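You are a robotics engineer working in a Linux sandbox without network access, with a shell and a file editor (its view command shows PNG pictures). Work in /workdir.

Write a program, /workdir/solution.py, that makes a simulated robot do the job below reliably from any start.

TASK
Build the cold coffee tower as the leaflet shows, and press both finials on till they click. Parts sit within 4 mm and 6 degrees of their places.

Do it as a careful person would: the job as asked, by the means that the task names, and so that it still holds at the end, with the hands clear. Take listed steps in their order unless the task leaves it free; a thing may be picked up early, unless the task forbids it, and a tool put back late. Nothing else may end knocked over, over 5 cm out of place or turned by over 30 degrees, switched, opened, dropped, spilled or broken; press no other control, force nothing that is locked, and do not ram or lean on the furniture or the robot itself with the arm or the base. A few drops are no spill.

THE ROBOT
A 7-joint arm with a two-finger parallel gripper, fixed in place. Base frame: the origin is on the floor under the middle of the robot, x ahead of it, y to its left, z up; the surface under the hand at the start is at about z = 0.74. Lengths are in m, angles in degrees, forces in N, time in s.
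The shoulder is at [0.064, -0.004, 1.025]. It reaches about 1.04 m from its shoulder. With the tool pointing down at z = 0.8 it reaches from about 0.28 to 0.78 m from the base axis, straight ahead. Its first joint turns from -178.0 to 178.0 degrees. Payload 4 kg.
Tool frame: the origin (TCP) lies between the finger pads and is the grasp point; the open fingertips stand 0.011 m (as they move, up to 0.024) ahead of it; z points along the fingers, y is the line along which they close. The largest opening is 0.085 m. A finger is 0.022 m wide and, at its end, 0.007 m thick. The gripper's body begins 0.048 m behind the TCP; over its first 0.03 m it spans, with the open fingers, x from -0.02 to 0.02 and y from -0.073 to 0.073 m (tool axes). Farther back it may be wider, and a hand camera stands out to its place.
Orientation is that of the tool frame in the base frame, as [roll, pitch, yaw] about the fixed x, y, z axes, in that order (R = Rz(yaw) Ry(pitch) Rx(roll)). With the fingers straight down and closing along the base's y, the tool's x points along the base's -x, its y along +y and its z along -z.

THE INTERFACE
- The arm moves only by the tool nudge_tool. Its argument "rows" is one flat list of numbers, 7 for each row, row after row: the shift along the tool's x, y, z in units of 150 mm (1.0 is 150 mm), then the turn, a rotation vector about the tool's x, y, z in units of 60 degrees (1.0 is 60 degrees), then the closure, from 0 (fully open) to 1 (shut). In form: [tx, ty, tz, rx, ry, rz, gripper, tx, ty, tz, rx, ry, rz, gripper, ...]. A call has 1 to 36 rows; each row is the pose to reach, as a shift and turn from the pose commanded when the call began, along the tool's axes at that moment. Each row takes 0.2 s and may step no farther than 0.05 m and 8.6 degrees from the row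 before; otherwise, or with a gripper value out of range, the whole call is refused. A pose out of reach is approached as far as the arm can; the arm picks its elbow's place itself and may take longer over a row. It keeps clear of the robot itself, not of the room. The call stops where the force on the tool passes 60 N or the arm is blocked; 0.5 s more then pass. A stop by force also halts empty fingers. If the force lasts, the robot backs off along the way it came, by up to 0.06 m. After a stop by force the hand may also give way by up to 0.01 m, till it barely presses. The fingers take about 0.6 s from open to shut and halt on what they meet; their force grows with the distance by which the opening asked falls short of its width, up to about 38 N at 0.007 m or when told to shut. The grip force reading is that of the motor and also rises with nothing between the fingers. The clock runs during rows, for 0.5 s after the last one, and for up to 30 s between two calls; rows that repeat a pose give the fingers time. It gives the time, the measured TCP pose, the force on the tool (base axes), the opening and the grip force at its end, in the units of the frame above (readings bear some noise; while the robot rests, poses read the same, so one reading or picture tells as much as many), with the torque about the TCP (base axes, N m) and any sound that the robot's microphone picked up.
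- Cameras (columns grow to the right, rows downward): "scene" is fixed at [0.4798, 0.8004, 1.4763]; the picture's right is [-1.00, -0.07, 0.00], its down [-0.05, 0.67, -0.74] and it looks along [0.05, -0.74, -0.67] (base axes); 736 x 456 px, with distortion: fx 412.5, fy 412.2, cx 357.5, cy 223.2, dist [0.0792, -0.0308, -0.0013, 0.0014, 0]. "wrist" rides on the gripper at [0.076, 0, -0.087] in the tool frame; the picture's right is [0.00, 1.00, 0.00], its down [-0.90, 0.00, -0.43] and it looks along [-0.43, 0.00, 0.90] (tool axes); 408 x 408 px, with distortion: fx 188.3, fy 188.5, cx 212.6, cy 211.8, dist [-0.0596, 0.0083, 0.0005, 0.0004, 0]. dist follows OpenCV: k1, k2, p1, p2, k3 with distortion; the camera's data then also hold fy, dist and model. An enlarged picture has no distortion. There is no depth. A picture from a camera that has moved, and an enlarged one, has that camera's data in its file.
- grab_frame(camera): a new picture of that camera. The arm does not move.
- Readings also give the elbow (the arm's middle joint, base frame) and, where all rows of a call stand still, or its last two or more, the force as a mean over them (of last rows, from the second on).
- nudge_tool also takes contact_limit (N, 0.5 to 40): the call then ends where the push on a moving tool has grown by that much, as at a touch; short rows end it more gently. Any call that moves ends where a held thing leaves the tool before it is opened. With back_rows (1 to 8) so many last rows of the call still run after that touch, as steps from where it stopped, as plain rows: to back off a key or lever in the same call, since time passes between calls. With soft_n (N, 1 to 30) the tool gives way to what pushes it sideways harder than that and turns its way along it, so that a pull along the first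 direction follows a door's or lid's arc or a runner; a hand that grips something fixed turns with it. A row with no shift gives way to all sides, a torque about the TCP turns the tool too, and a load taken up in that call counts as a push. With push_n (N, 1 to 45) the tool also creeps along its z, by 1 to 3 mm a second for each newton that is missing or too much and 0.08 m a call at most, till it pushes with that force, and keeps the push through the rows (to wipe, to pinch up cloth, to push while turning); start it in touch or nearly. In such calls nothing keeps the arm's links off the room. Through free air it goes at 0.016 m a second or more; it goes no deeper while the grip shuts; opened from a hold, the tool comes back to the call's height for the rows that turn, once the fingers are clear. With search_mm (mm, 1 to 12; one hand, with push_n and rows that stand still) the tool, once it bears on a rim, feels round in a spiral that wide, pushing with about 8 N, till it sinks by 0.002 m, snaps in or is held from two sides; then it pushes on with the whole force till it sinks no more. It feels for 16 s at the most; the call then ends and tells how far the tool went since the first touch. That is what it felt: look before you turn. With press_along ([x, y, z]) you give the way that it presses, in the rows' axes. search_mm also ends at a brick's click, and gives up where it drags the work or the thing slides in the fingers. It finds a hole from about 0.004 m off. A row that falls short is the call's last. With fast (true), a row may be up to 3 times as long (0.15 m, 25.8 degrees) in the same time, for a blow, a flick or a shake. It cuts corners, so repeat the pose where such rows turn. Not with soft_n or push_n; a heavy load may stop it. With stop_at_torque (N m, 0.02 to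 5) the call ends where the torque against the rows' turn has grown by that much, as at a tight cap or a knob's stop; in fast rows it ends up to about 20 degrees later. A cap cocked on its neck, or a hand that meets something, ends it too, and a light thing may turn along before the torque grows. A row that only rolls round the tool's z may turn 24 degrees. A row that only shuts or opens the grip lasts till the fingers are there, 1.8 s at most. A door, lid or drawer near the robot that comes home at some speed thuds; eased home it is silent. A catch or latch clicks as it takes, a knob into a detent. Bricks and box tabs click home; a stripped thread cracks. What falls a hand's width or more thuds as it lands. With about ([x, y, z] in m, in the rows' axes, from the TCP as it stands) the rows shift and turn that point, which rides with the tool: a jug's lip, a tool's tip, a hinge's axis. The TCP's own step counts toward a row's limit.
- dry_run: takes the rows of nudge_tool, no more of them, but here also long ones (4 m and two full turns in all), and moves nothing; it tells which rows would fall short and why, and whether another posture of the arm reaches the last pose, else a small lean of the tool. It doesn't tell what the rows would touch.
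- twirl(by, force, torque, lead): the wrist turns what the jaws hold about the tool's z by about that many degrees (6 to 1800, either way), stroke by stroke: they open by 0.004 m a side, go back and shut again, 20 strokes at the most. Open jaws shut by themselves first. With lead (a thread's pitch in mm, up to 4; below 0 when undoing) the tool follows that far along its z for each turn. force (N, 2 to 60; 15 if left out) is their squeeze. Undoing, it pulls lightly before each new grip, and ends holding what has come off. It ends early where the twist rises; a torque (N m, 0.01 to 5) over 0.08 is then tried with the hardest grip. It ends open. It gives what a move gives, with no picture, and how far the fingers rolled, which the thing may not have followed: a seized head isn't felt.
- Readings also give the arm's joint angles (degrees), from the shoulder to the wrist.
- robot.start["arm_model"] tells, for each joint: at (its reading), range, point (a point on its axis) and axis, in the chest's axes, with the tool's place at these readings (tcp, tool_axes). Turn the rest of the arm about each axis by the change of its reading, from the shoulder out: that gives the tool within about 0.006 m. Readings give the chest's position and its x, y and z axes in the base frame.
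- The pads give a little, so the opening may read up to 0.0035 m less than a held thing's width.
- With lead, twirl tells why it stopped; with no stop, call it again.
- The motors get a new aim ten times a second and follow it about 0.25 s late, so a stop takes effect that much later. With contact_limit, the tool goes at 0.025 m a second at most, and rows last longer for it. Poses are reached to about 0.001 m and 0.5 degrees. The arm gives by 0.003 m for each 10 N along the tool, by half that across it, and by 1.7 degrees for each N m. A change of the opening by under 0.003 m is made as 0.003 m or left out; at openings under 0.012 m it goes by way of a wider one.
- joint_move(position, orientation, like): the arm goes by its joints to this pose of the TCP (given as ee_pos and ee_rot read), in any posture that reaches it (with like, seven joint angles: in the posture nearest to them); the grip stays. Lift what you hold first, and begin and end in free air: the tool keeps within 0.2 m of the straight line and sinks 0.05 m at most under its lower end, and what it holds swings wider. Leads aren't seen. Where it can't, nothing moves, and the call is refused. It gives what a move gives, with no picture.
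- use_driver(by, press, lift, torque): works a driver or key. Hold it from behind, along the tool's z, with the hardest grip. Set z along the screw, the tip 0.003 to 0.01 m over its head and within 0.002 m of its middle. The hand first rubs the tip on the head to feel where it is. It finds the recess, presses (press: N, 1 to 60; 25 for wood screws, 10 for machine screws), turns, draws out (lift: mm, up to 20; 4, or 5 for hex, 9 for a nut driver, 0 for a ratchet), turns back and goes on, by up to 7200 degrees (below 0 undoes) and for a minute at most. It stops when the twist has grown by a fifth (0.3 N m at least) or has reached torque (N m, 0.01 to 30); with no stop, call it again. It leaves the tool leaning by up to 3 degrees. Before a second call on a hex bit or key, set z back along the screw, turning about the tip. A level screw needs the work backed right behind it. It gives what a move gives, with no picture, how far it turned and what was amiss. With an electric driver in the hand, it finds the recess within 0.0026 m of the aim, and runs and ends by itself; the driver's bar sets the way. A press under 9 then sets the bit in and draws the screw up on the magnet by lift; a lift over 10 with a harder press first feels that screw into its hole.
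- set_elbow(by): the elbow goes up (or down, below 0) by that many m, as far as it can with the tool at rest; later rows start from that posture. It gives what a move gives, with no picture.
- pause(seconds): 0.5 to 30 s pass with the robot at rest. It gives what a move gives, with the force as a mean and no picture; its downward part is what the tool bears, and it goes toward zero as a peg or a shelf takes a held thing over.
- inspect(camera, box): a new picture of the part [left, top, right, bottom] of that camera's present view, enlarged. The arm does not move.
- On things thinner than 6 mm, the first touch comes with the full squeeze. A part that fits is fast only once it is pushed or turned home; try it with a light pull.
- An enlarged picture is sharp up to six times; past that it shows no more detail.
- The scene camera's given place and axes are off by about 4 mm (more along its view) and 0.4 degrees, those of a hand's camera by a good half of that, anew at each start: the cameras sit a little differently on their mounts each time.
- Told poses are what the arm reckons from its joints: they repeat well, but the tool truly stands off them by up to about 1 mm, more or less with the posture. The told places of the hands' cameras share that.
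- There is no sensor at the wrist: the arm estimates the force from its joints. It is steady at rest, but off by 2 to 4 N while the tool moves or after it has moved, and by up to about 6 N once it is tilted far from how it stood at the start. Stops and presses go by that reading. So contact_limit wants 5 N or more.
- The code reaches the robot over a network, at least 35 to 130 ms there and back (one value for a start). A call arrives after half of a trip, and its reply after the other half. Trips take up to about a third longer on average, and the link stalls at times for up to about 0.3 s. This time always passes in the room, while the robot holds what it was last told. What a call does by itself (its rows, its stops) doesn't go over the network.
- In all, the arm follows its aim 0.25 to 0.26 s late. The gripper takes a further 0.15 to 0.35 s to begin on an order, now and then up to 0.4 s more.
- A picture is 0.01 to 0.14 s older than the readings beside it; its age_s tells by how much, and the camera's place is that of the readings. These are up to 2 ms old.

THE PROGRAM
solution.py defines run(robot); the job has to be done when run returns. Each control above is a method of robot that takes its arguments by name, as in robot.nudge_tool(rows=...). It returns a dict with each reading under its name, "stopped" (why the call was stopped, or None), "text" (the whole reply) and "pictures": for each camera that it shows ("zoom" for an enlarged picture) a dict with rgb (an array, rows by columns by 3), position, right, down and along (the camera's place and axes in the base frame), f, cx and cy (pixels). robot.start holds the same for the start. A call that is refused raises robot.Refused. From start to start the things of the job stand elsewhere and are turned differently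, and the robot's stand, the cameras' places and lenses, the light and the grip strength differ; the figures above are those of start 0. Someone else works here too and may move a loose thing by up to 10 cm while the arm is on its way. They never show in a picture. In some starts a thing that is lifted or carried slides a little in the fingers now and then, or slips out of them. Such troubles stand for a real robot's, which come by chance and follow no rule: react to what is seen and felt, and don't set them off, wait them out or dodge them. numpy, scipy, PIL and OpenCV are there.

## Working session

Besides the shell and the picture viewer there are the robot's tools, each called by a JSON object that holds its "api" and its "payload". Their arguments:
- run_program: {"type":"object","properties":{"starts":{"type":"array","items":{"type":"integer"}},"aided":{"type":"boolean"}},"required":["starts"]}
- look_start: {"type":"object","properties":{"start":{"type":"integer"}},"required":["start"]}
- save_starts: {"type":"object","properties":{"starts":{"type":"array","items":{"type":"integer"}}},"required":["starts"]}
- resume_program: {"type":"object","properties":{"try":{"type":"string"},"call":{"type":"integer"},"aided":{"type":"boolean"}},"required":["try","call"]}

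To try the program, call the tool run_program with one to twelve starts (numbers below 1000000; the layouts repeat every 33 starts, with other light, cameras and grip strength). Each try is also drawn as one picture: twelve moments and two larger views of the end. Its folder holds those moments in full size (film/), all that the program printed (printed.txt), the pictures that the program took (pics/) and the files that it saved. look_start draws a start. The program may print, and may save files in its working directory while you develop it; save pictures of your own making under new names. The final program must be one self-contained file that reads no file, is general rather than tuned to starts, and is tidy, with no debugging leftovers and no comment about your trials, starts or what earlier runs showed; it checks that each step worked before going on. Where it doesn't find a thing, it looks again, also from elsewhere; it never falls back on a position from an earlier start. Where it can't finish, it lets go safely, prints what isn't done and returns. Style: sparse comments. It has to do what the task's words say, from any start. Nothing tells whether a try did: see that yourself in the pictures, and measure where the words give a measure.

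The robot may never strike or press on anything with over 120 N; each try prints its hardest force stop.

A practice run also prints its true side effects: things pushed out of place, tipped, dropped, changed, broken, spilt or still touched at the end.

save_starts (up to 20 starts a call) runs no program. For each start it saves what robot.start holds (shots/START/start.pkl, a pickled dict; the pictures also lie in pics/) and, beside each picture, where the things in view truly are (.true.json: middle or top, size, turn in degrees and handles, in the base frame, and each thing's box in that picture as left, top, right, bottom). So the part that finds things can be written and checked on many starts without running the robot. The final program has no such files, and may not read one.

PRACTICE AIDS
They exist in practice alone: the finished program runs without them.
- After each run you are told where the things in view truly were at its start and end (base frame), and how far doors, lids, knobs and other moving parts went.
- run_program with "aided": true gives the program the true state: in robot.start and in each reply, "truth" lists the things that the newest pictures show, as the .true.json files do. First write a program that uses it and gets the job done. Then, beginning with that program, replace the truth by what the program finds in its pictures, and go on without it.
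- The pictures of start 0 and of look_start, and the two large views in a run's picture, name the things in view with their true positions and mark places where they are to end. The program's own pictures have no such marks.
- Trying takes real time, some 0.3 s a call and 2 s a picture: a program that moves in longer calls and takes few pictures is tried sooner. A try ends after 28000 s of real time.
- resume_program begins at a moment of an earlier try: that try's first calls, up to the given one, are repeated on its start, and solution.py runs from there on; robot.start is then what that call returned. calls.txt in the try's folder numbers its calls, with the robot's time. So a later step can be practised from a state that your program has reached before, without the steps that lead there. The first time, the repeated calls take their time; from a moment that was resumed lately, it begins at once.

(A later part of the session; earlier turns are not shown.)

```bash
cd /workdir; cat dev/m4_colour.py | cut -c1-220; cat dev/m3_fit.py dev/m5_arm.py
```

```text
# ---------------------------------------------------------------- colours

TABLE_TINT = np.array([150.0, 175.0, 135.0])
PALETTE = {
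    GREEN: '353f25 90ab7c 90ab7c 90ab7c 90ab7c 90ab7c 90ab7c 90ab7c 90ab7c 90ab7c 90ab7c 90ab7c',
    WOOD: '191206 341c0b 58351f 58361f 58361f 5b3922 62402a 65432d 6a4833 6e4e39 7c5e4a aa9282',
    BRASS: '250d03 311801 5d3204 57390d 4a3f15 644408 53562c 725714 755421 9d8337 b6ae55 ccd88f',
    PINE: '5a4421 86693a b3945b b7995e bea265 cbb577 ccb578 cdb87b d0c084 d1c387 d2c58a d3c68b',
    WHITE: '2e2a1f 504b3c 7b7762 817d67 a7a690 a7a690 a7a690 a7a690 a7a690 e7f3e7 e7f3e7 e7f3e7',
    BLACK: '0b0e08 1b1b18 1e1f1b 1e231b 2f302c 2b3931 333b31 383934 50514c 555752 6d706e 6f7270',
    AQUA: '5d7b71 5d7b71 5d7b71 5d7b71 5d7b71 5d7b71 5d7b71 5d7b71 5d7b71 5d7b71 627e73 c0e1e1',
    BLUE: '1d3a59 1d3a59 203b55 1d3a5a 233e56 313c4d 284456 324b53 234964 344e5b 3e554d 7992aa',
    AMBER: '612505 5c290b 5b2e0e 5d2d0d 642b09 5c3515 703008 4e3c20 573a1b 663518 584d2f 605f3c',
    GROUNDS: '060303 0f0906 1a100b 281c14 281c14 281c14 281c14 281c14 281c14 281c14 281c14 281c14',
    STEEL: '33422a 3e4f34 485b3d 485b3d 485b3d 606651 707766 7d8477 8e958d 929a93 a1aaa7 d8e2eb',
    PAPER: '341f14 705f49 6c604e d3d2c5 d3d2c5 d3d2c5 d3d2c5 d3d2c5 d3d2c5 d3d2c5 d3d2c5 d3d2c5',
}


def table_tint(rgb):
    """The table's colour in a picture, or None where too little of it shows."""
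    p = rgb[::4, ::4].reshape(-1, 3).astype(float)
    green = p[(p[:, 1] > 1.04 * p[:, 0]) & (p[:, 1] > 1.12 * p[:, 2]) & (p[:, 1] > 60)]
    if len(green) < 0.04 * len(p):
        return None
    return np.median(green[green[:, 1] >= np.median(green[:, 1])], axis=0)


def shade(rgb):
    """Colours as brightness and two hues, in steps that can just be told apart."""
    r, g, b = np.moveaxis(np.log(rgb + 16), -1, 0)
    return np.stack([(r + g + b) / 0.6, (r - g) / 0.055, (r / 2 + g / 2 - b) / 0.085], -1).astype(np.float32)


SAMPLES = [shade(np.frombuffer(bytes.fromhex(PALETTE[c]), np.uint8).reshape(-1, 3).astype(float))
           for c in sorted(PALETTE)]


def likelihoods(rgb, tint):
    """For each pixel, the log of the chance that it shows each material."""
    x = shade(rgb * (TABLE_TINT / tint)).reshape(-1, 3)
    p = np.column_stack([((1 + ((x[:, None] - s) ** 2).sum(2) / 6) ** -4.5).mean(1) for s in SAMPLES]) + 1e-9
    return np.log(p / p.sum(1, keepdims=True) + 0.015).reshape(*rgb.shape[:2], -1).astype(np.float32)
# ---------------------------------------------------------------- pictures and edge fitting

def camera_frame(pic):
    axes = np.c_[pic['right'], pic['down'], pic['along']]
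    return frame(Rotation.from_matrix(axes).as_matrix(), pic['position'])


class View:
    """An undistorted picture. `told` is the camera's place as read, `T` the place as corrected."""

    def __init__(self, pic, error=np.eye(4), gap=0.085, tint=None):
        self.rgb = np.ascontiguousarray(pic['rgb'][..., :3], np.uint8)
        self.f, self.c = pic['f'], np.array([pic['cx'], pic['cy']]) - 0.5
        self.size = np.array(self.rgb.shape[1::-1])
        self.told = camera_frame(pic)
        self.T = self.told @ error
        self.gap = gap
        self.tint = next(t for t in (table_tint(self.rgb), tint, TABLE_TINT) if t is not None)
        self.ll = None
        lab = cv2.cvtColor(cv2.GaussianBlur(self.rgb.astype(np.float32) / 255, (0, 0), 0.7), cv2.COLOR_RGB2Lab)
        lab[..., 1:] *= 1.5
        self.gx, self.gy = (cv2.Scharr(lab, -1, *d) / 32 for d in ((1, 0), (0, 1)))

    def likelihoods(self):
        if self.ll is None:
            half = cv2.resize(self.rgb, None, fx=0.5, fy=0.5, interpolation=cv2.INTER_AREA)
            self.ll = likelihoods(half, self.tint)
        return self.ll

    def pixels(self, p):
        """Picture coordinates of points given in the camera's frame."""
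        return p[..., :2] / np.maximum(p[..., 2:], 1e-3) * self.f + self.c

    def inside(self, u, margin=2):
        return ((u > margin) & (u < self.size - 1 - margin)).all(-1)

    def crossings(self, u, n, reach):
        """Edges that cross the normals n within reach pixels of u: their offsets and strengths."""
        k = np.arange(-reach, reach + 1, dtype=float)
        at = (u[:, None] + n[:, None] * k[:, None]).astype(np.float32)
        gx, gy = (cv2.remap(g, at, None, cv2.INTER_LINEAR) for g in (self.gx, self.gy))
        across = ((gx * n[:, :1, None] + gy * n[:, 1:, None]) ** 2).sum(2)
        square = across / ((gx ** 2 + gy ** 2).sum(2) + 1e-6)
        g = np.sqrt(across)
        a, b, c = g[:, :-2], g[:, 1:-1], g[:, 2:]
        peak = (b > a) & (b >= c)
        offset = k[1:-1] + np.where(peak, 0.5 * (a - c) / np.minimum(a - 2 * b + c, -1e-6), 0)
        return offset, peak * b / (b + 4) * np.minimum(b / 1.5, 1) * square[:, 1:-1] ** 6


def hidden(solids, eye, points, slack=0.6 * MM):
    rays = points - eye
    length = np.linalg.norm(rays, axis=1)
    out = np.zeros(len(points), bool)
    for s in solids:
        if not s.clear:
            out |= s.trace(eye, rays / length[:, None])[0] < length - slack
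    return out


def outline(view, solids, T, screens=(), spacing=5):
    """The edges of solids at T (camera frame) that the view shows: points, pixels and normals."""
    eye = inv(T)[:3, 3]
    step = max(spacing * np.linalg.norm(eye) / view.f, 1.2 * MM)
    p, t = (np.vstack(a) for a in zip(*[s.edges(eye, step) for s in solids]))
    u = view.pixels(carry(T, p))
    d = view.pixels(carry(T, p + t * 1e-4)) - u
    keep = view.inside(u) & (np.linalg.norm(d, axis=1) > 0.25e-4 * view.f / np.linalg.norm(eye))
    keep[keep] = ~hidden(solids, eye, p[keep])
    for others, S in screens:
        M = inv(S) @ view.T
        keep[keep] = ~hidden(others, M[:3, 3], carry(M @ T, p[keep]), 1.5 * MM)
    return p[keep], u[keep], unit(d[keep])[:, ::-1] * [1, -1]


def fit_edges(sightings, spread, reach=3 * MM):
    """Finds the parameters x that lay the models' edges on the pictures' edges.

    A sighting is (view, solids, place, screens), where place(x) is the model's pose in the
    camera's frame; spread is the prior's deviation for each parameter. Returns x and, for each
    sighting, how well its edges are borne out (0 to 1) and how many there are."""
    spread = np.asarray(spread, float)
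    x = np.zeros(len(spread))
    support = [(0.0, 0)] * len(sightings)
    for blur in [reach * 0.55 ** i for i in range(8) if reach * 0.55 ** i > 0.3 * MM] + [0]:
        terms = []
        for i, (view, solids, place, screens) in enumerate(sightings):
            T = place(x)
            p, u, n = outline(view, solids, T, screens)
            if len(p) < 8:
                support[i] = (0.0, 0)
                continue
            sigma = max(0.8, blur * view.f / carry(T, p)[:, 2].mean())
            J = np.column_stack([((view.pixels(carry(place(x + 1e-5 * e), p)) - u) * n).sum(1) / 1e-5
                                 for e in np.eye(len(x))])
            terms.append((i, J, sigma, *view.crossings(u, n, int(2.5 * sigma + 3))))
        dx = np.zeros(len(x))
        for _ in range(8):
            H, g = np.diag(spread ** -2), -x / spread ** 2
            for i, J, sigma, offset, strength in terms:
                w = strength * np.exp(-0.5 * ((offset - (J @ dx)[:, None]) / sigma) ** 2)
                support[i] = (float(w.max(1).mean()), len(w))
                total = w.sum(1)
                weight = total / (total + 0.25) / sigma ** 2 * 0.3
                H += J.T * weight @ J
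                g += J.T @ (weight * (w * offset).sum(1) / (total + 1e-9))
            dx = np.linalg.solve(H, g)
        x = x + dx
    return x, support


# ---------------------------------------------------------------- the arm

MOUNT = frame(np.c_[EY, [-0.9026, 0, -0.4305], [-0.4305, 0, 0.9026]], [0.0755, 0, -0.0867])
OPEN = 0.085


def reading_pose(reading):
    return frame(Rotation.from_euler('xyz', reading['ee_rot'], degrees=True).as_matrix(), reading['ee_pos'])


class Kinematics:
    def __init__(self, start):
        model, chest = start['arm_model'], np.array(start['chest axes'])
        self.q0, self.limits = np.radians(model['at']), np.radians(model['range'])
        self.points = np.array(model['point']) @ chest + start['chest position']
        self.axes = unit(np.array(model['axis']) @ chest)
        self.T0 = reading_pose(start)
        self.K = np.array([np.cross(np.eye(3), a) for a in self.axes])

    def forward(self, q):
        """Tool poses, joint places and joint axes for rows of joint angles."""
        T = np.tile(np.eye(4), (len(q), 1, 1))
        places, axes = np.empty((2, len(q), 7, 3))
        for i, K in enumerate(self.K):
            R = T[:, :3, :3]
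            places[:, i], axes[:, i] = R @ self.points[i] + T[:, :3, 3], R @ self.axes[i]
            d = (q[:, i] - self.q0[i])[:, None, None]
            T[:, :3, :3] = R @ (np.eye(3) + np.sin(d) * K + (1 - np.cos(d)) * (K @ K))
            T[:, :3, 3] = places[:, i] - T[:, :3, :3] @ self.points[i]
        return T @ self.T0, places, axes

    def solve(self, goals, seed=None):
        """Elbow-up joint angles for a stack of tool poses, and whether each is reached."""
        if seed is None:
            q = np.tile(np.radians([0, 30, 0, 80, 0, 60, 0]), (len(goals), 1))
            wrist = goals[:, :3, 3] - 0.3 * goals[:, :3, 2]
            q[:, 0] = np.arctan2(wrist[:, 1], wrist[:, 0] - self.points[0, 0])
            D = np.swapaxes(self.forward(q)[0], 1, 2) @ goals
            q[:, 6] = -np.arctan2(D[:, 1, 0] - D[:, 0, 1], D[:, 0, 0] + D[:, 1, 1])
        else:
            q = np.broadcast_to(seed, (len(goals), 7)).copy()
        low, high = (self.limits + np.radians([4, -4])).T
        low[[3, 5]] = np.radians([12, 10])
        for i in range(24 if seed is None else 14):
            T, places, axes = self.forward(q)
            spin = Rotation.from_matrix(goals[:, :3, :3] @ np.swapaxes(T[:, :3, :3], 1, 2)).as_rotvec()
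            error = np.hstack([goals[:, :3, 3] - T[:, :3, 3], 0.3 * spin])
            if seed is not None and np.abs(error).max() < 0.1 * MM:
                break
            J = np.concatenate([np.cross(axes, T[:, None, :3, 3] - places), 0.3 * axes], 2)
            Jt = np.swapaxes(J, 1, 2)
            pull = -0.3 * (seed is None and i < 16) * q * [0, 0, 1, 0, 0.1, 0, 0]
            rest = error[..., None] - Jt @ pull[..., None]
            dq = pull + (J @ np.linalg.solve(Jt @ J + 3e-4 * np.eye(6), rest))[..., 0]
            q = q + dq / np.maximum(1, np.abs(dq).max(1, keepdims=True) / 0.4)
            if seed is None and i < 16:
                q[:, 6] = (q[:, 6] + np.pi) % (2 * np.pi) - np.pi
            q = np.clip(q, low, high)
        return q, np.linalg.norm(error, axis=1) < 1.5 * MM


def between(A, B, step=0.045, turn_step=8.0):
    """Poses on the straight way from A to B, without A."""
    spin = Rotation.from_matrix(A[:3, :3].T @ B[:3, :3]).as_rotvec()
    shift = B[:3, 3] - A[:3, 3]
    n = int(np.ceil(max(np.linalg.norm(shift) / step, np.degrees(np.linalg.norm(spin)) / turn_step, 1e-9)))
    return [frame(A[:3, :3] @ Rotation.from_rotvec(spin * t).as_matrix(), A[:3, 3] + shift * t)
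            for t in np.arange(1, n + 1) / n]
```

```bash
cd /workdir; cat dev/m4_find.py
```

```text
# ---------------------------------------------------------------- finding things

CELL = 5 * MM
CORNER = np.array([0.1, -0.8])
CELLS = (180, 320)
ROOM = [GREEN, PINE, WHITE, BLACK, GROUNDS, STEEL, PAPER]
RESTS = {'funnel': (0, 55, 90, 180), 'valve': (0, 52, 90, 180), 'beaker': (0, 47, 90, 180),
         'flask': (0, 56, 90, 180), 'lid': (0, 143), 'disc': (0,), 'basket': (0, 85), 'carafe': (0, 90, 180),
         'finial': (0, 90), 'leaflet': (60,), **{f'{size} post': (0, 90) for size in ('short', 'medium', 'long')}}
SHOULDER = {'funnel': 26 * MM, 'valve': 26 * MM, 'beaker': 15 * MM, 'flask': 14 * MM}


def cast(solids, T, eye, rays):
    """Distances and colours where rays from eye meet solids that stand at T."""
    eye, rays = carry(inv(T), eye), rays @ T[:3, :3]
    t, colour = (np.array(a) for a in zip(*[s.trace(eye, rays) for s in solids]))
    return t.min(0), colour[t.argmin(0), np.arange(len(rays))]


def hand_solids(gap):
    return [Board((b[1] - b[0]) / MM, BLACK, at=np.r_[b[:, :2].mean(0), b[0, 2]] / MM)
            for b in hand_boxes(gap)[:9]]


class Canvas:
    """A view at half size, with the distance and the likelihood of what explains each pixel so far."""

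    def __init__(self, view, table, things=()):
        self.view, self.eye = view, view.T[:3, 3]
        self.ll = view.likelihoods()
        self.shape = self.ll.shape[:2]
        u = np.indices(self.shape)[::-1].transpose(1, 2, 0) * 2 + 0.5
        self.rays = unit(np.dstack([(u - view.c) / view.f, np.ones(self.shape)]) @ view.T[:3, :3].T)
        self.P = np.array([[view.f, 0, view.c[0] - 0.5], [0, view.f, view.c[1] - 0.5], [0, 0, 2]]) @ inv(view.T)[:3]
        self.depth = (self.eye[2] - TABLE + 0.004) / np.maximum(-self.rays[..., 2], 1e-3)
        i = np.rint((self.eye[:2] + self.rays[..., :2] * self.depth[..., None] - CORNER) / CELL).astype(int)
        on_table = table[i[..., 0].clip(0, CELLS[0] - 1), i[..., 1].clip(0, CELLS[1] - 1)]
        room = np.maximum(self.ll[..., ROOM].max(2), self.ll.max(2) - 2.5)
        self.best = np.where(on_table, self.ll[..., GREEN], room)
        hand = cast(hand_solids(view.gap), view.T @ inv(MOUNT), self.eye, self.rays.reshape(-1, 3))[0]
        self.depth[ndimage.binary_dilation(np.isfinite(hand).reshape(self.shape), iterations=2)] = 0
        for thing in things:
            self.add(thing)

    def pixels(self, points):
        h = points @ self.P[:, :3].T + self.P[:, 3]
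        return h[..., :2] / np.maximum(h[..., 2:], 1e-3)

    def cover(self, thing):
        """The pixels in which the thing would show: rows, columns, distances and colours."""
        u = self.pixels(thing.points)
        low, high = (np.clip(a, 0, self.shape[::-1]).astype(int) for a in (u.min(0) - 2, u.max(0) + 4))
        y, x = np.mgrid[low[1]:high[1], low[0]:high[0]].reshape(2, -1)
        t, colour = cast(thing.solids, thing.T, self.eye, self.rays[y, x]) if len(y) else (y, y)
        front = t < self.depth[y, x]
        return y[front], x[front], t[front], colour[front]

    def add(self, thing):
        y, x, t, colour = self.cover(thing)
        self.depth[y, x] = t
        self.best[y, x] = np.maximum(self.ll[y, x, colour], self.ll[y, x].max(1) - 0.7 if thing.kind == 'leaflet' else -9)

    def gain(self, points, colour):
        """How much better the pixels of these points are explained by their colours."""
        u = np.rint(self.pixels(points)).astype(int)
        x, y = u[..., 0].clip(0, self.shape[1] - 1), u[..., 1].clip(0, self.shape[0] - 1)
        shown = (x == u[..., 0]) & (y == u[..., 1]) & (np.linalg.norm(points - self.eye, axis=-1) < self.depth[y, x] + 0.004)
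        return shown * (self.ll[y, x, colour] - self.best[y, x])


def table_top(views):
    """Which cells of the ground plan belong to the table."""
    votes = np.zeros(CELLS)
    for view in views:
        canvas = Canvas(view, np.ones(CELLS, bool))
        seen = canvas.depth > 0
        votes += plan_of(canvas, (seen * np.where(canvas.ll.argmax(2) == GREEN, 1, -0.5)).astype(np.float32), TABLE)
    labels, _ = ndimage.label(ndimage.binary_opening(votes > 0.2, iterations=2))
    sizes = np.bincount(labels.ravel(), minlength=2)
    cells = np.argwhere(labels == 1 + sizes[1:].argmax())[:, ::-1].astype(np.int32)
    mask = np.zeros(CELLS, np.uint8)
    return cv2.fillConvexPoly(mask, cv2.convexHull(cells), 1) > 0 if len(cells) else mask > 0


def plan_of(canvas, image, z):
    """An image of the canvas as it falls on the ground plan at height z."""
    H = canvas.P @ [[0, CELL, CORNER[0]], [CELL, 0, CORNER[1]], [0, 0, z], [0, 0, 1]]
    return cv2.warpPerspective(image, H, CELLS[::-1], flags=cv2.INTER_LINEAR | cv2.WARP_INVERSE_MAP)


def resting(kind, tilt):
    """The pose of a thing that rests at this tilt on z = 0, with its middle over the origin."""
    R = turn(EX, tilt)
    middle = R @ BOUNDS[kind].mean(0)
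    return frame(R, [-middle[0], -middle[1], -(SKIN[kind][0] @ R[2]).min()])


def footing(kind, tilt, xy, things):
    """The height on which a thing with its middle at each xy would rest."""
    z = np.full(len(xy), TABLE)
    for board in things:
        if board.kind in BOARDS[1:] and kind not in BOARDS:
            slab = board.solids[0]
            p = carry(inv(board.T), np.c_[xy, z])
            top = board.T[2, 3] + 2 * slab.half[2]
            z[(np.abs(p[:, :2]) < slab.half[:2]).all(1)] = top
            for x, r in slab.holes:
                if r > 0.01 and tilt == 0 and kind in SHOULDER:
                    z[np.hypot(p[:, 0] - x, p[:, 1]) < 0.008] = max(TABLE, top - SHOULDER[kind])
    return z


def seeds(canvases, kinds, things, allowed, rng):
    """Likely poses for each kind, from a dense search of the ground plan."""
    step, levels = 6 * MM, 26
    volume = np.zeros((levels, *CELLS, len(SAMPLES)), np.float32)
    for c in canvases:
        gain = np.maximum(c.ll - c.best[..., None], -2.5) * (c.depth > 0)[..., None]
        for k in range(0, len(SAMPLES), 4):
            image = np.ascontiguousarray(gain[..., k:k + 4])
            for level in range(levels):
                volume[level, ..., k:k + 4] += plan_of(c, image, TABLE + level * step)
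    strides = np.array(volume.strides) // volume.itemsize
    evidence = volume[:12].max(0)
    for kind in kinds:
        skin, _, colours = SKIN[kind]
        wide = kind in BOARDS
        near = ndimage.maximum_filter(evidence[..., np.unique(colours)].max(2), 5) > 1.5
        cells = np.argwhere(near & allowed)
        cells = cells[(cells % 2 == 0).all(1)] if wide else cells
        for board in things:
            if board.kind == 'peg board' and 'post' in kind:
                for peg in board.solids[1:]:
                    yield Thing(kind, board.T @ frame(p=peg.at + EZ * 0.012))
                cells = cells[footing(kind, 0, cells * CELL + CORNER, [board]) == TABLE]
            if board.kind == 'rack' and kind in SHOULDER:
                for x, _ in board.solids[0].holes:
                    yield Thing(kind, board.T @ frame(p=[x, 0, 0.03 - SHOULDER[kind]]))
        xy = cells * CELL + CORNER
        for tilt in RESTS.get(kind, (0,)) if len(cells) else ():
            T, points, shades = resting(kind, tilt), [], []
            for eye in ring(5) * 0.16 + EZ * 0.4:
                rays = unit(carry(T, skin[rng.integers(len(skin), size=30 if wide else 16)]) - eye)
                t, colour = cast(SOLIDS[kind], T, eye, rays)
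                hit = np.isfinite(t)
                points.append(eye + rays[hit] * t[hit, None])
                shades.append(colour[hit])
            points, shades = np.vstack(points), np.concatenate(shades)
            low = points[:, 2] < (levels - 1) * step
            points, shades = points[low], shades[low]
            z = footing(kind, tilt, xy, things)
            yaws = (np.arange(-130, -49, 5) if kind == 'leaflet' else np.arange(0, 180, 6) if wide
                    else np.arange(0, 360, 20) if tilt % 180 else np.zeros(1))
            origin = (np.c_[np.rint((z - TABLE) / step).astype(int), cells] @ strides[:3]).astype(np.int32)
            scores = []
            for yaw in yaws:
                offset = np.rint(points @ turn(EZ, yaw).T / [CELL, CELL, step]).astype(int) @ strides[[1, 2, 0]]
                scores.append(volume.take(origin[:, None] + (offset + shades).astype(np.int32), mode='clip').mean(1))
            scores = np.array(scores)
            stubby = kind in ('funnel', 'valve', 'finial')
            for rank in range(COUNT[kind] + 1):
                spot = np.linalg.norm(xy - xy[scores.max(0).argmax()], axis=1) < (0.05 if wide else 0.025)
                local = scores * spot
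                for _ in range(1 if wide or tilt % 180 == 0 else 8 if stubby and rank < COUNT[kind] else 2):
                    j, i = np.unravel_index(local.argmax(), local.shape)
                    if local[j, i] > 0.3:
                        yield Thing(kind, frame(turn(EZ, yaws[j]), np.r_[xy[i], z[i]]) @ T)
                    local[np.abs((yaws - yaws[j] + 180) % 360 - 180) < (30 if stubby else 90)] = 0
                scores[:, spot] = 0


def settle(thing, canvases, spread, rng):
    """Shifts and turns a thing about its middle till its colours lie best on the pictures."""
    skin, normals, colours = SKIN[thing.kind]
    pick = rng.permutation(len(skin))[:900 if thing.kind in BOARDS else 450]
    middle = thing.middle
    p, n, colours = carry(thing.T, skin[pick]), normals[pick] @ thing.T[:3, :3].T, colours[pick]
    samples = []
    for c in canvases:
        u = c.pixels(p)
        if ((u > 0) & (u < c.shape[::-1])).all(1).any():
            rays = unit(p - c.eye)
            facing = -(rays * n).sum(1)
            free = cast(thing.solids, thing.T, c.eye, rays)[0] > np.linalg.norm(p - c.eye, axis=1) - 2 * MM
            samples.append((c, np.flatnonzero(np.where(facing > 0, free, facing > -0.3))))
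    x, width = np.zeros(6), np.array(spread, float)
    for _ in range(9):
        tries = x + rng.normal(size=(40, 6)) * width
        R = np.swapaxes(Rotation.from_rotvec(tries[:, 3:]).as_matrix(), 1, 2)
        points, facings = (p - middle) @ R + middle + tries[:, None, :3], n @ R
        score = np.zeros(len(tries))
        for c, i in samples:
            d = c.eye - points[:, i]
            area = np.maximum(0, (d * facings[:, i]).sum(2)) / (d * d).sum(2) ** 1.5
            score += (area * c.gain(points[:, i], colours[i])).sum(1)
        elite = tries[np.argsort(-score)[:7]]
        x, width = elite.mean(0), 0.5 * width + 0.5 * elite.std(0)
    return Thing(thing.kind, nudged(thing, x))


def nudged(thing, x):
    middle = thing.middle
    return frame(p=middle) @ twist(x) @ frame(p=-middle) @ thing.T


def worth(thing, canvases):
    """How much the thing adds to explaining the pictures, how far its materials' colours fall
    short on average, and how many pixels show it."""
    gain, miss, count = 0, np.zeros(len(SAMPLES)), np.zeros(len(SAMPLES))
    for c in canvases:
        y, x, _, colour = c.cover(thing)
        if len(y):
            ll = c.ll[y, x, colour]
            gain += (ll - c.best[y, x]).sum()
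            miss += np.bincount(colour, c.ll[y, x].max(1) - ll, len(SAMPLES))
            count += np.bincount(colour, minlength=len(SAMPLES))
    weight = count ** 0.3 * (count > 0.03 * count.sum())
    return gain, (weight * miss / np.maximum(count, 1)).sum() / max(weight.sum(), 1), count.sum()


def screens_for(thing, view, others):
    near = [t for t in others if t is not thing and t.kind != 'leaflet'
            and np.linalg.norm(t.middle - thing.middle) < 0.25]
    return [(t.solids, t.T) for t in near] + [(hand_solids(view.gap), view.T @ inv(MOUNT))]


def shows(view, thing):
    return view.inside(view.pixels(carry(inv(view.T), thing.points[::7]))).sum() > 8


def refine(thing, views, others, spread, reach=4 * MM):
    """The thing as its edges place it, and how well the edges bear it out."""
    views = [v for v in views if shows(v, thing)]
    x, support = fit_edges([(v, thing.solids, lambda x, v=v: inv(v.T) @ nudged(thing, x), screens_for(thing, v, others))
                            for v in views], spread, reach)
    return Thing(thing.kind, nudged(thing, x)), sum(s * n for s, n in support) / (1 + sum(n for _, n in support))


FLAT = np.array([4 * MM, 4 * MM, 0.5 * MM, 0.005, 0.005, 0.15])
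FREE = np.array([4 * MM, 4 * MM, 4 * MM, 0.15, 0.15, 0.15])


def find(views, table, known, wanted, allowed=None):
    """Looks for the wanted kinds (a list, with repeats) among what the known things leave unexplained."""
    rng = np.random.default_rng(0)
    canvases = [Canvas(v, table, known) for v in views]
    allowed = ndimage.binary_dilation(table, iterations=3) & (True if allowed is None else allowed)
    found, wanted = [], list(wanted)
    small = [k for k in SOLIDS if k not in BOARDS]
    for stage in (('leaflet', 'rack', 'base'), ('peg board', 'shelf'), small, BOARDS, small):
        kinds, wide = [k for k in stage if k in wanted], stage is not small
        if not kinds:
            continue
        ranked = [[np.inf, seed, None] for seed in seeds(canvases, kinds, known + found, allowed, rng)]
        while ranked:
            ranked.sort(key=lambda r: r[0])
            claim, thing, trust = ranked.pop()
            if thing.kind not in wanted or claim <= 0:
                continue
            gain, miss, count = worth(thing, canvases)
            value = gain * np.exp(-0.5 * miss) * (2 if trust is None else trust)
            if value < 0.95 * claim:
                ranked.append([value, thing, trust])
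            elif trust is None:
                for width in (5, 2) if thing.kind == 'leaflet' else (1,):
                    thing = settle(thing, canvases, FLAT * [width, width, 0, 0, 0, 0.4 if wide else 1], rng)
                ranked.append([np.inf, thing, 1])
                if 5 < thing.tilt < 175 and not wide and thing.kind not in ('funnel', 'valve', 'finial'):
                    ranked.append([np.inf, settle(thing, canvases, FREE * 1.3, rng), 1])
            elif trust == 1:
                flat = wide or not 5 < thing.tilt < 175
                thing, support = refine(thing, views, known + found, FLAT * [1, 1, 2, 5, 5, 1] if flat else FREE * 0.7,
                                        (12 if thing.kind == 'leaflet' else 4) * MM)
                thing.stats = [round(support, 2)]
                if os.environ.get('K') == thing.kind: print(thing.middle.round(3), round(thing.tilt), thing.stats, np.round(worth(thing, canvases), 2))
                if support > 0.14:
                    ranked.append([np.inf, thing, min(0.99, support / 0.45) * (0.75 if thing.tilt > 110 else 1)])
            elif gain > max(100, 0.6 * count) and miss < 1.6:
                thing.stats += [round(gain / max(count, 1), 2), round(miss, 2), int(count)]
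                found.append(thing)
                wanted.remove(thing.kind)
                for c in canvases:
                    c.add(thing)
    return found


PADS = [Board((21.7, b - a, 37.5), BLACK, at=(-0.4, side * (42.9 + (a + b) / 2), -25.3))
        for side in (-1, 1) for a, b in ((0, 1.6), (1.6, 6.8))]


def calibrate(views, boards, fingers):
    """Finds how the camera sits on its mount, from the boards and the finger pads; corrects the views."""
    error = inv(views[0].told) @ views[0].T

    def pose(i, x):
        return nudged(boards[i], np.r_[x[7 + 3 * i:9 + 3 * i], x[6], 0, 0, x[9 + 3 * i]])

    sightings = [(v, PADS, lambda x: inv(MOUNT @ error @ twist(x[:6])), ()) for v in fingers]
    for i, board in enumerate(boards):
        board.T = frame(turn(EZ, np.degrees(np.arctan2(board.T[1, 0], board.T[0, 0]))), np.r_[board.T[:2, 3], TABLE])
        sightings += [(v, board.solids, lambda x, v=v, i=i: inv(v.told @ error @ twist(x[:6])) @ pose(i, x),
                       screens_for(board, v, ())) for v in views if shows(v, board)]
    x, support = fit_edges(sightings, [3 * MM] * 3 + [0.008] * 3 + [0.5 * MM] + [4 * MM, 4 * MM, 0.03] * len(boards), 5 * MM)
    for i, board in enumerate(boards):
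        board.T = pose(i, x)
    for v in views + fingers:
        v.T = v.told @ error @ twist(x[:6])
    return error @ twist(x[:6]), x[6], support
```

```bash
cd /workdir; cat dev/m6_plan.py; cat dev/t_plan.py; cat dev/x_survey.py; cat dev/off.py dev/data.py dev/t_find.py
```

```text
# ---------------------------------------------------------------- planning

# Where a part is gripped: width, lowest and highest point (mm).
BANDS = {'shelf': (56, 0, 12), 'short post': (22, 2, 50), 'medium post': (22, 2, 90), 'long post': (22, 2, 115),
         'carafe': (55.4, 5, 50), 'funnel': (51.2, 34, 52), 'beaker': (54, 16, 77), 'basket': (54.2, 45, 57),
         'disc': (54.8, 6, 15), 'finial': (22, 0, 21), 'valve': (45.2, 26, 48), 'flask': (58, 24, 80),
         'lid': (18, 14, 27)}
LEANS = (0, 12, -12, 24, -24, 35, -35, 45, -45, 55, -55, 66, -66, 78, -78, 90, -90, 102, -102, 115, -115, 130, -130,
         145, -145, 160, -160, 180)
ALLOWANCE = np.array([0, 0.5, 1, 1] * 2 + [4] * 6) * MM
STAND_OFF = 0.09


def width_of(kind):
    return BANDS[kind][0] * MM


@cache
def cloud(kind):
    return np.vstack([s.skin(2.5 * MM)[0] for s in SOLIDS[kind]])


def corners(boxes):
    return np.vstack([np.where(pick, boxes[:, 0], boxes[:, 1]) for pick in np.ndindex(2, 2, 2)])


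def box_gap(points, boxes, allowance=ALLOWANCE):
    """The least distance between points and boxes, up to 15 mm."""
    points = points[points[:, 2] < boxes[:, 1, 2].max() + 0.015].T[:, None]
    low, high = boxes[:, 0].T[..., None], boxes[:, 1].T[..., None]
    d = np.maximum(np.maximum(low - points, points - high), 0) ** 2
    return min(0.015, (np.sqrt((d[0] + d[1] + d[2]).min(1, initial=1)) - allowance).min())


@cache
def grasps(kind):
    """Ways to hold a part, best first: (cost, lean from its axis, the tool's pose in the part's frame)."""
    _, low, high = BANDS[kind]
    boxes = hand_boxes(width_of(kind))
    tip = boxes[0, 1, 2]
    flat = kind == 'shelf'
    xs = np.arange(-87, 88, 2) if flat else [0]
    face = np.array([(x, 0, z) for x in xs for z in np.arange(low + 0.25, high, 0.5)]) * MM
    out = []
    for lean in LEANS[:7] if flat else LEANS:
        R = turn(EY, lean) @ np.diag([-1.0, 1, -1])
        for side in (0, 20, -20, 40, -40, 60, -60) if flat else (0, 4, -4, 8, -8):
            longest = 0
            for z in np.arange(high + 14, low - 14, -1.0) if abs(lean) <= 90 else np.arange(low - 14, high + 14, 1.0):
                G = frame(R, np.array([side, 0, z]) * MM - R[:, 2] * (tip - 0.011))
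                p = carry(inv(G), face)
                touch = ((np.abs(p[:, 0]) < 0.0095) & (p[:, 2] < tip - 0.5 * MM) & (p[:, 2] > tip - 0.036)).sum()
                touch *= 0.05 if flat else 0.5
                if touch < max(5, longest + (0.7 if touch < 12 else 2.5)) or longest > 19:
                    continue
                longest = touch
                body = carry(inv(G), SKIN[kind][0])
                if box_gap(body, boxes[8:], 0) > 0.01 and box_gap(body, boxes[[2, 3, 6, 7]], 0) > 1.5 * MM:
                    if kind != 'lid' or box_gap(body[SKIN[kind][0][:, 2] < 0.0141], boxes, 0) > 1.5 * MM:
                        out.append((12 / touch + abs(side) / (50 if flat else 25) + (abs(lean) / 60) ** 2, lean, G))
    return sorted(out, key=lambda g: g[0])


def turns_of(kind, T):
    """The poses that look like T, the part being turned about its axis."""
    if kind == 'shelf':
        return np.array([T, T @ frame(turn(EZ, 180))])
    level = np.degrees(np.arctan2(T[2, 1], T[2, 0])) if 10 < angle(T[:3, 2], EZ) < 170 else 0
    return np.array([T @ frame(turn(EZ, level + a)) for a in range(0, 360, 15)])


def backed(T, by):
    return T @ frame(p=[0, 0, -by])


class Room:
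    """The obstacles, and the paths and postures that keep clear of them."""

    def __init__(self, kinematics, things):
        self.kinematics, self.things = kinematics, things
        self.points = np.vstack([t.points for t in things] + [np.zeros((1, 3))])
        self.tree = cKDTree(self.points)
        self.near = {}

    def around(self, centre):
        key = tuple(np.round(centre, 2))
        if key not in self.near:
            far = np.linalg.norm(self.points - centre, axis=1)
            fine = [carry(t.T, cloud(t.kind)) for t in self.things if np.linalg.norm(t.points - centre, axis=1).min() < 0.07]
            self.near[key] = np.vstack([self.points[(far > 0.06) & (far < 0.32)]]
                                       + [p[np.linalg.norm(p - centre, axis=1) < 0.07] for p in fine])
        return self.near[key]

    def access(self, T, width, centre):
        """The hand's clearance when it grips at T, comes open along its axis and leaves upward,
        and the opening for that."""
        shut = hand_boxes(width)
        floor = (carry(T, corners(shut))[:, 2] - np.tile(2 * ALLOWANCE, 8)).min() - TABLE
        if floor < 1.2 * MM:
            return floor, OPEN
        points = carry(inv(T), self.around(centre))
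        clear = box_gap(points, shut)
        high = points[points @ T[2, :3] > -0.02]
        for rise in (0.012, 0.025, 0.04, 0.06, 0.085) if clear > 0 and T[2, 2] > -0.99 else ():
            clear = min(clear, box_gap(high - rise * T[2, :3], shut))
        if clear < 1.2 * MM:
            return clear, OPEN
        for play in (14 * MM, 10 * MM, 7 * MM):
            boxes = hand_boxes(width + play)
            boxes[:, 0, 2] -= STAND_OFF
            wide = box_gap(points, boxes)
            if wide > min(clear - MM, 4 * MM):
                break
        return min(clear, wide, floor + 4 * MM), width + play

    def arm_clearance(self, places, T):
        s = np.linspace(0, 1, 8)[:, None, None]
        links = [(places[:, 1], places[:, 3]), (places[:, 3], places[:, 5]), (places[:, 5], T[:, :3, 3] - 0.2 * T[:, :3, 2])]
        spine = np.vstack([a + s * (b - a) for a, b in links])
        clear = self.tree.query(spine, distance_upper_bound=0.12)[0]
        return np.minimum(clear, spine[..., 2] - TABLE).min(0) - 0.06

    def postures(self, poses):
        """Joint angles for tool poses, and a cost that is infinite where the arm can't go."""
        q, ok = self.kinematics.solve(poses)
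        T, places, _ = self.kinematics.forward(q)
        d = np.degrees(q)
        strain = [(np.abs(d[:, 6]) - 145) / 20, (35 - d[:, 3]) / 20, (d[:, 3] - 132) / 10, (30 - d[:, 5]) / 15,
                  (d[:, 5] - 105) / 10, (np.abs(d[:, 4]) - 50) / 60, (np.abs(d[:, 2]) - 8) / 10]
        clear = self.arm_clearance(places, T)
        cost = (np.maximum(0, strain) ** 2).sum(0) + np.maximum(0, 0.04 - clear) / 0.03
        return q, np.where(ok & (clear > 0.012) & (self.self_clearance(T) > 0.02), cost, np.inf)

    def self_clearance(self, T):
        hand = np.einsum('nij,kj->nki', T[:, :3, :3], corners(hand_boxes(OPEN))) + T[:, None, :3, 3]
        return np.linalg.norm(hand[..., :2] - self.kinematics.points[0, :2], axis=2).min(1) - 0.075

    def clearances(self, q, gap, load=np.zeros((0, 3))):
        """For rows of joint angles: the distance to the nearest obstacle, and the height over the table."""
        T, places, _ = self.kinematics.forward(q)
        points = np.vstack([hand_points(round(gap, 2)), load])
        points = points @ np.swapaxes(T[:, :3, :3], 1, 2) + T[:, None, :3, 3]
        clear = self.tree.query(points, distance_upper_bound=0.032)[0].min(1)
        return (np.min([clear, self.arm_clearance(places, T), self.self_clearance(T)], 0),
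                points[..., 2].min(1) - TABLE)

    def route(self, A, qa, B, qb, gap, held=None, level=True):
        """Legs of tool poses from A to B that keep clear of everything, or None. With `level`,
        a held thing (its pose given in the tool's frame) that is upright at both ends is kept so."""
        solve, forward = self.kinematics.solve, self.kinematics.forward
        load = held.points[::5] if held else np.zeros((0, 3))
        level = level and held and max(angle((T @ held.T)[:3, 2], EZ) for T in (A, B)) < 10
        clear_ends, high_ends = self.clearances(np.array([qa, qb]), gap, load)

        def passable(poses, q):
            gone = np.linalg.norm(poses[:, :3, 3] - np.array([A, B])[:, None, :3, 3], axis=2)
            clear, high = self.clearances(q, gap, load)
            need = (0.7 * clear_ends.clip(0, 0.03)[:, None] + 0.2 * np.maximum(0, gone - 0.05)).min(0)
            floor = (high_ends[:, None] - 0.01 + 0.5 * np.maximum(0, gone - 0.03)).min(0)
            return ((clear >= np.minimum(need, 0.03) - MM) & (high >= np.minimum(floor, 0.11))).all()

        def exits(T, q):
            out = [(0, T[None], q)]
            inward = -unit(T[:3, 3] * [1, 1, 0])
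            for way in (EZ, unit(EZ + 0.6 * inward), unit(0.5 * EZ - T[:3, 2])):
                poses = np.array([shifted(T, way * d) for d in np.arange(0, 0.37, 0.015)])
                qs, ok = solve(poses, q)
                for n in (4, 8, 13, 18, 24):
                    if not (ok[1:n + 1].all() and np.abs(qs[n] - q).max() < 1.3 and passable(poses[:n + 1], qs[:n + 1])):
                        break
                    out.append((n * 0.015 + 0.03, poses[:n + 1], qs[n]))
            return out

        def swept(q0, q1):
            q = q0 + (q1 - q0) * np.linspace(0, 1, 3 + int(np.abs(q1 - q0).max() / 0.035))[:, None]
            poses = forward(q)[0]
            if level:
                poses[:, :3, :3] = [swing((T @ held.T)[:3, 2], EZ) @ T[:3, :3] for T in poses]
                q, ok = solve(poses, q)
                if not ok.all() or np.abs(np.diff(q, axis=0)).max() > 0.3:
                    return None
            return poses if passable(poses[::4], q[::4]) and passable(poses, q) else None

        def span(q0, q1):
            return np.linalg.norm((q1 - q0) * [0.5, 0.5, 0.3, 0.4, 0.3, 0.3, 0.15])

        direct = swept(qa, qb)
        if direct is not None:
            return [direct, B[None]]
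        starts, ends = exits(A, qa), exits(B, qb)
        pairs = sorted(((a, b) for a in starts for b in ends), key=lambda p: p[0][0] + p[1][0] + span(p[0][2], p[1][2]))
        for a, b in pairs[:40] + pairs[40::3]:
            middle = swept(a[2], b[2])
            if middle is not None:
                return [a[1], middle, b[1][::-1]]
        down = np.diag([-1.0, 1, -1])
        stops = [frame(turn(EZ, heading) @ turn(EY, -lean) @ down @ turn(EZ, 180), turn(EZ, heading) @ [r, 0, z])
                 for heading in range(-60, 61, 20) for r, z, lean in ((0.36, 1.0, 0), (0.36, 1.22, 0), (0.52, 1.25, 20))]
        qs, ok = solve(np.array(stops))
        qs[:, 6] = (qa[6] + qb[6]) / 2
        for q in sorted(qs[ok], key=lambda q: span(qa, q) + span(q, qb)):
            halves = []
            for options in (starts, ends):
                ranked = sorted(options, key=lambda e: e[0] + span(e[2], q))
                halves.append(next(((e[1], way) for e in ranked if (way := swept(e[2], q)) is not None), None))
                if halves[-1] is None:
                    break
            else:
                return [*halves[0], halves[1][1][::-1], halves[1][0][::-1]]
        return self.route(A, qa, B, qb, gap, held, False) if level and held.kind != 'basket' else None

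    def buried(self, part):
        """The things that stand or lean on the part."""
        own = part.points
        tree = cKDTree(own[:, :2])
        out = []
        for thing in self.things:
            p = thing.points
            d, i = tree.query(p[:, :2], k=8, distance_upper_bound=3 * MM)
            over = np.isfinite(d) & (p[:, 2:] > own[i.clip(0, len(own) - 1), 2] + 4 * MM)
            if thing.kind in BANDS and over.any(1).sum() > 5 and thing.middle[2] > part.middle[2] + 3 * MM:
                out.append(thing)
        return out


@cache
def hand_points(gap):
    boxes = hand_boxes(gap)
    skins = [Board((b[1] - b[0]) / MM, BLACK, at=np.r_[b[:, :2].mean(0), b[0, 2]] / MM).skin(0.025)[0] for b in boxes]
    return np.vstack(skins + [corners(boxes)])


Plan = namedtuple('Plan', 'cost part grasp pick q_pick open_pick goal place q_place open_place')


def plan_move(room, part, goals, q_now, rise, ledge=-np.inf, bound=np.inf):
    """The best way to take the part and set it at one of the goals, coming down by `rise`.
    The fingers stay above `ledge`, a height on the part."""
    options, width = grasps(part.kind), width_of(part.kind)
    sides = [turns_of(part.kind, part.T), np.vstack([turns_of(part.kind, g) for g in goals])]
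    centres = [[carry(T, EZ * BANDS[part.kind][2] * MM) for T in side] for side in sides]
    pads, reach, best = corners(hand_boxes(width)[:2]), {}, None
    for cost, lean, G in options:
        if cost >= bound:
            break
        if carry(G, pads)[:, 2].min() < ledge + 1.2 * MM:
            continue
        if lean not in reach:
            reach[lean] = []
            for side, lift in zip(sides, (0.04, rise)):
                tools = side @ G
                raised = tools.copy()
                raised[:, 2, 3] += lift
                q, strain = room.postures(np.vstack([tools, raised, backed(tools, 0.035)]))
                q, strain = q.reshape(3, -1, 7), strain.reshape(3, -1).max(0)
                strain[np.ptp(q, axis=0).max(1) > 0.8] = np.inf
                reach[lean].append((q[0], strain + 0.5 * (1 + tools[:, 2, 2]) ** 2))
        (qa, a), (qb, b) = reach[lean]
        total = (cost + (a + 0.08 * np.abs(qa - q_now).max(1))[:, None] + b
                 + 0.08 * np.abs(qa[:, None] - qb).max(2))
        openings = [{}, {}]
        while total.min() < bound:
            i, j = np.unravel_index(total.argmin(), total.shape)
            pick, place = sides[0][i] @ G, sides[1][j] @ G
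            if i in openings[0] and j in openings[1]:
                q, ok = room.kinematics.solve(np.array([pick, place]), np.array([qa[i], qb[j]]))
                if ok.all():
                    bound = total[i, j]
                    best = Plan(bound, part, G, pick, q[0], openings[0][i], sides[1][j], place, q[1], openings[1][j])
                total[i, j] = np.inf
                continue
            side, k, T = (0, i, pick) if i not in openings[0] else (1, j, place)
            clear, openings[side][k] = room.access(T, width, centres[side][k])
            extra = np.inf if clear < 1.2 * MM else 2.5 * MM / clear - 0.16
            total[(k, slice(None)) if side == 0 else (slice(None), k)] += extra
    return best
exec(open('dev/off.py').read()); exec(load('m0_head','m1_solids','m2_parts','m4_colour','m3_fit','m5_arm','data','m4_find','m6_plan'))
STEPS=[('carafe',0,20,3),('medium post',-70,20,20),('medium post',70,20,20),('shelf',0,110,30),('funnel',0,96,26),('short post',-70,122,18),('short post',70,122,18),('shelf',0,172,30),('beaker',0,169,15),('basket',0,201,45),('disc',0,252,6),('long post',-70,184,18),('long post',70,184,18),('shelf',0,299,30),('finial',-70,311,18),('finial',70,311,18),('valve',0,285,26),('flask',0,319,14),('lid',0,392,7)]
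for n in map(int,sys.argv[1:]):
    st,log=survey(n);K=Kinematics(st);F=[Thing(*f[:2]) for f in pickle.load(open(f'dev/found/found{n}.pkl','rb'))]
    for f in F:
        if f.tilt<5: f.T[:3,:3]=swing(f.T[:3,2],EZ)@f.T[:3,:3]
    base=[f for f in F if f.kind=='base'][0];loose=[f for f in F if f.kind in BANDS];q=np.radians(log[-1][2]['joint angles']);T=K.forward(q[None])[0][0];out=[];t0=time.time();rows=0
    for kind,x,z,depth in STEPS:
        goal=base.T@frame(p=[x*MM,0,z*MM]);best=None;t1=time.time()
        for p in [p for p in loose if p.kind==kind]:
            room=Room(K,[f for f in F if f is not p])
            if room.buried(p): continue
            best=plan_move(room,p,[goal],q,depth*MM+.025,-9 if kind=='shelf' else 0 if 'post' in kind or kind=='finial' else depth*MM,best.cost if best else np.inf) or best
        if best is None:
            p=[p for p in loose if p.kind==kind][0];out.append(f'NO {kind} {p.middle[:2].round(2)} t{p.tilt:.0f} {[b.kind for b in Room(K,[f for f in F if f is not p]).buried(p)]}')
        else:
            p=best.part;room=Room(K,F)
            S=[backed(best.pick,d) for d in(.09,.06,.035)];qs,ok=K.solve(np.array(S),best.q_pick);i=ok.argmax()
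            r1=room.route(T,q,S[i],qs[i],best.open_pick)
            room=Room(K,[f for f in F if f is not p]);A=shifted(best.pick,EZ*.04);B=shifted(best.place,EZ*(depth*MM+.025));qq,ok=K.solve(np.array([A,B]),np.array([best.q_pick,best.q_place]))
            r2=room.route(A,qq[0],B,qq[1],width_of(kind),Thing(kind,inv(best.grasp)))
            S=[backed(best.place,d) for d in(.09,.06,.035)];qs,ok=K.solve(np.array(S),best.q_place);i=ok.argmax();T,q=S[i],qs[i]
            lean=angle(best.grasp[:3,2],-EZ)*np.sign(best.grasp[2,0])
            if best.cost>4.2 or r1 is None or r2 is None or os.environ.get('V'): out.append(f'{kind} c{best.cost:.1f} l{lean:.0f}'+(' R1'if r1 is None else'')+(' R2'if r2 is None else'')+(f' {time.time()-t1:.1f}s' if os.environ.get('V') else ''))
        p.T=goal;loose.remove(p)
    print(n,f'{time.time()-t0:.0f}s','; '.join(out),flush=True)
import pickle
DOWN=np.diag([-1.,1,-1])
class A:
    def __init__(s,robot):
        s.r=robot;s.K=Kinematics(robot.start);s.last=robot.start;s.T=reading_pose(robot.start);s.g=0.;s.log=[]
    def send(s,poses,**kw):
        for i in range(0,len(poses),36):
            rows=[]
            for P in poses[i:i+36]:
                x=untwist(inv(s.T)@P);rows+=list(x[:3]/.15)+list(np.degrees(x[3:])/60)+[s.g]
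            t0=s.last['time']
            s.last=r=s.r.nudge_tool(rows=[float(v) for v in rows],**kw)
            s.T=P
            e=untwist(inv(P)@reading_pose(r))
            q,ok=s.K.solve(P[None])
            if 0: print(len(rows)//7,'rows',round(r['time']-t0,1),'s err',np.round(e[:3]*1e3,1),np.round(np.degrees(e[3:]),1),r['stopped'],'q',r['joint angles'],np.round(np.degrees(q[0])),'F',r['ft_force'],r['finger_gap'],r['grasp_force'])
            if r['stopped'] or np.linalg.norm(e[:3])>.003:
                s.T=reading_pose(r); return
    def line(s,P,**kw): s.send(between(s.T,P),**kw)
    def via(s,P):
        q0=np.radians(s.last['joint angles']);q,ok=s.K.solve(P[None])
        if not ok[0]: print('UNREACH',P[:3,3])
        Ts=s.K.forward(q0+(q[0]-q0)*np.linspace(0,1,200)[:,None])[0]
        out=[s.T]
        for T in Ts[1:]:
            x=untwist(inv(out[-1])@T)
            if np.linalg.norm(x[:3])>.04 or np.degrees(np.linalg.norm(x[3:]))>6.5: out.append(T)
        s.send(out[1:]+between(out[-1],P))
    def grip(s,gap):
        s.g=float(np.clip(1-gap/.085,0,1)); s.send([s.T])
    def zoom(s,cam,X,half,tag):
        ref=s.r.start['pictures'][cam]
        C=camera_frame(ref) if cam=='scene' else s.T@MOUNT
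        c=carry(inv(C),X);x=c[:2]/c[2];k=ref['dist'];r2=x@x;u=x*(1+k[0]*r2+k[1]*r2*r2)*ref['f']+[ref['cx'],ref['cy']]
        h=max(34,half/c[2]*ref['f']);H,W=ref['rgb'].shape[:2]
        b=[int(np.clip(u[0]-h,0,W)),int(np.clip(u[1]-h,0,H)),int(np.clip(u[0]+h,0,W)),int(np.clip(u[1]+h,0,H))]
        r=s.r.inspect(camera=cam,box=b);s.log.append((tag,cam,s.T,s.last,r['pictures']['zoom']))

def gaze(eye,direction,heading,lead=16.5):
    z=unit(direction);x=unit(np.cross(z,heading));C=np.c_[x,np.cross(z,x),z]@turn(EX,-lead)
    return frame(C,eye)@inv(MOUNT)
def run(robot):
    a=A(robot);log=[]
    ys=np.linspace(-.5,.5,6)
    if a.T[1,3]>0: ys=ys[::-1]
    st=[gaze([.40,y,1.15],-EZ,turn(EZ,55)@[.4,y,0]) for y in ys]+[gaze([.63-.1*abs(y),y,1.15],[.05,0,-1],turn(EZ,-30)@[.6,y,0]) for y in ys[::-1]]
    a.line(shifted(a.T,EZ*max(0,1.05-a.T[2,3])))
    for i,P in enumerate(st):
        a.via(P)
        log.append(('survey',a.T,a.last,robot.inspect(camera='wrist',box=[92,20,332,260])['pictures']['zoom']))
        if i==2: log.append(('fingers',a.T,a.last,robot.inspect(camera='wrist',box=[112,170,312,370])['pictures']['zoom']))
    pickle.dump((robot.start,log),open('log.pkl','wb'))
import pickle,sys,time,json,glob,os
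def load(*names):
    return ''.join(open(f'/workdir/dev/{n}.py').read() for n in names)
def draw(view,items,scale=2,col=(0,255,255)):
    im=cv2.resize(view.rgb[...,::-1],None,fx=scale,fy=scale,interpolation=cv2.INTER_CUBIC)
    for it in items:
        solids,T=it[:2]
        p,u,n=outline(view,solids,inv(view.T)@T,it[2] if len(it)>2 else (),spacing=4)
        for a in (u+.5)*scale-.5: cv2.circle(im,(int(a[0]*16),int(a[1]*16)),12,col,-1,cv2.LINE_AA,4)
    return im
def sheet(ims,cols,name='/workdir/pics/a.png'):
    h=max(i.shape[0] for i in ims);w=max(i.shape[1] for i in ims)
    W=np.zeros((h*((len(ims)+cols-1)//cols),w*cols,3),np.uint8)
    for k,i in enumerate(ims): W[k//cols*h:k//cols*h+i.shape[0],k%cols*w:k%cols*w+i.shape[1]]=i
    cv2.imwrite(name,W)
def survey(n):
    f=glob.glob(f'/workdir/runs/01[012]_start{n}/log.pkl')[0]
    return pickle.load(open(f,'rb'))
def truth(n):
    return json.load(open(f'/workdir/shots/{n}/pics/000_scene.true.json'))
exec(open('dev/off.py').read()); exec(load('m0_head','m1_solids','m2_parts','m4_colour','m3_fit','m5_arm','data','m4_find'))
NAME={'tower base':'base','tower shelf':'shelf','small carafe':'carafe','china funnel':'funnel','amber beaker':'beaker','grounds basket':'basket','spreader disc':'disc','drip valve':'valve','water flask':'flask','flask lid':'lid'}
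def one(n):
    st,log=survey(n);V=[View(p) for t,T,r,p in log if t=='survey']
    t0=time.time();table=table_top(V)
    wanted=[k for k in SOLIDS for _ in range(COUNT[k])]
    F=find(V,table,[],[k for k in wanted if k in BOARDS])
    E=calibrate(V,[f for f in F if f.kind!='leaflet'],[View(p) for t,T,r,p in log if t=='fingers'])[0]
    rest=list(wanted)
    for t in F: rest.remove(t.kind)
    F+=find(V,table,F,rest)
    for t in F: wanted.remove(t.kind)
    bad=[];worst=0
    for t in truth(n)['things']:
        k=NAME.get(t['name'],t['name']);c=[f for f in F if f.kind==k]
        if not c: continue
        mid=lambda f: carry(f.T,EZ*t['size'][2]/2)
        f=min(c,key=lambda f:np.linalg.norm(mid(f)-t['centre']));e=np.linalg.norm(mid(f)-t['centre'])
        if k=='peg board': continue
        if e>.008 or abs(f.tilt-t['tilt'])>12: bad.append((k,round(e*1e3),round(f.tilt),t['tilt'],f.stats))
        else: worst=max(worst,e)
    pickle.dump(E,open(f'/tmp/E{n}.pkl','wb'));pickle.dump([(f.kind,f.T,f.stats) for f in F],open(f'/tmp/found{n}.pkl','wb'))
    return f'{n} {time.time()-t0:.0f}s worst {worst*1e3:.1f} missing {wanted} bad {bad} odd {[(f.kind,round(f.tilt)) for f in F if (f.tilt>5 and f.kind not in("leaflet","finial")) or (f.kind=="finial" and abs(f.tilt-90)>8)]}'.replace('np.float64','').replace('np.float32',''),V,F
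if __name__=='__main__':
    ns=[int(a) for a in sys.argv[1:]]
    for n in ns:
        s,V,F=one(n);print(s,flush=True)
    if len(ns)==1:
        print(' '.join(f'{f.kind}{f.stats}' for f in F).replace('np.float64','').replace('np.float32',''))
        sheet([draw(v,[(f.solids,f.T) for f in F],1) for v in V],4)
```

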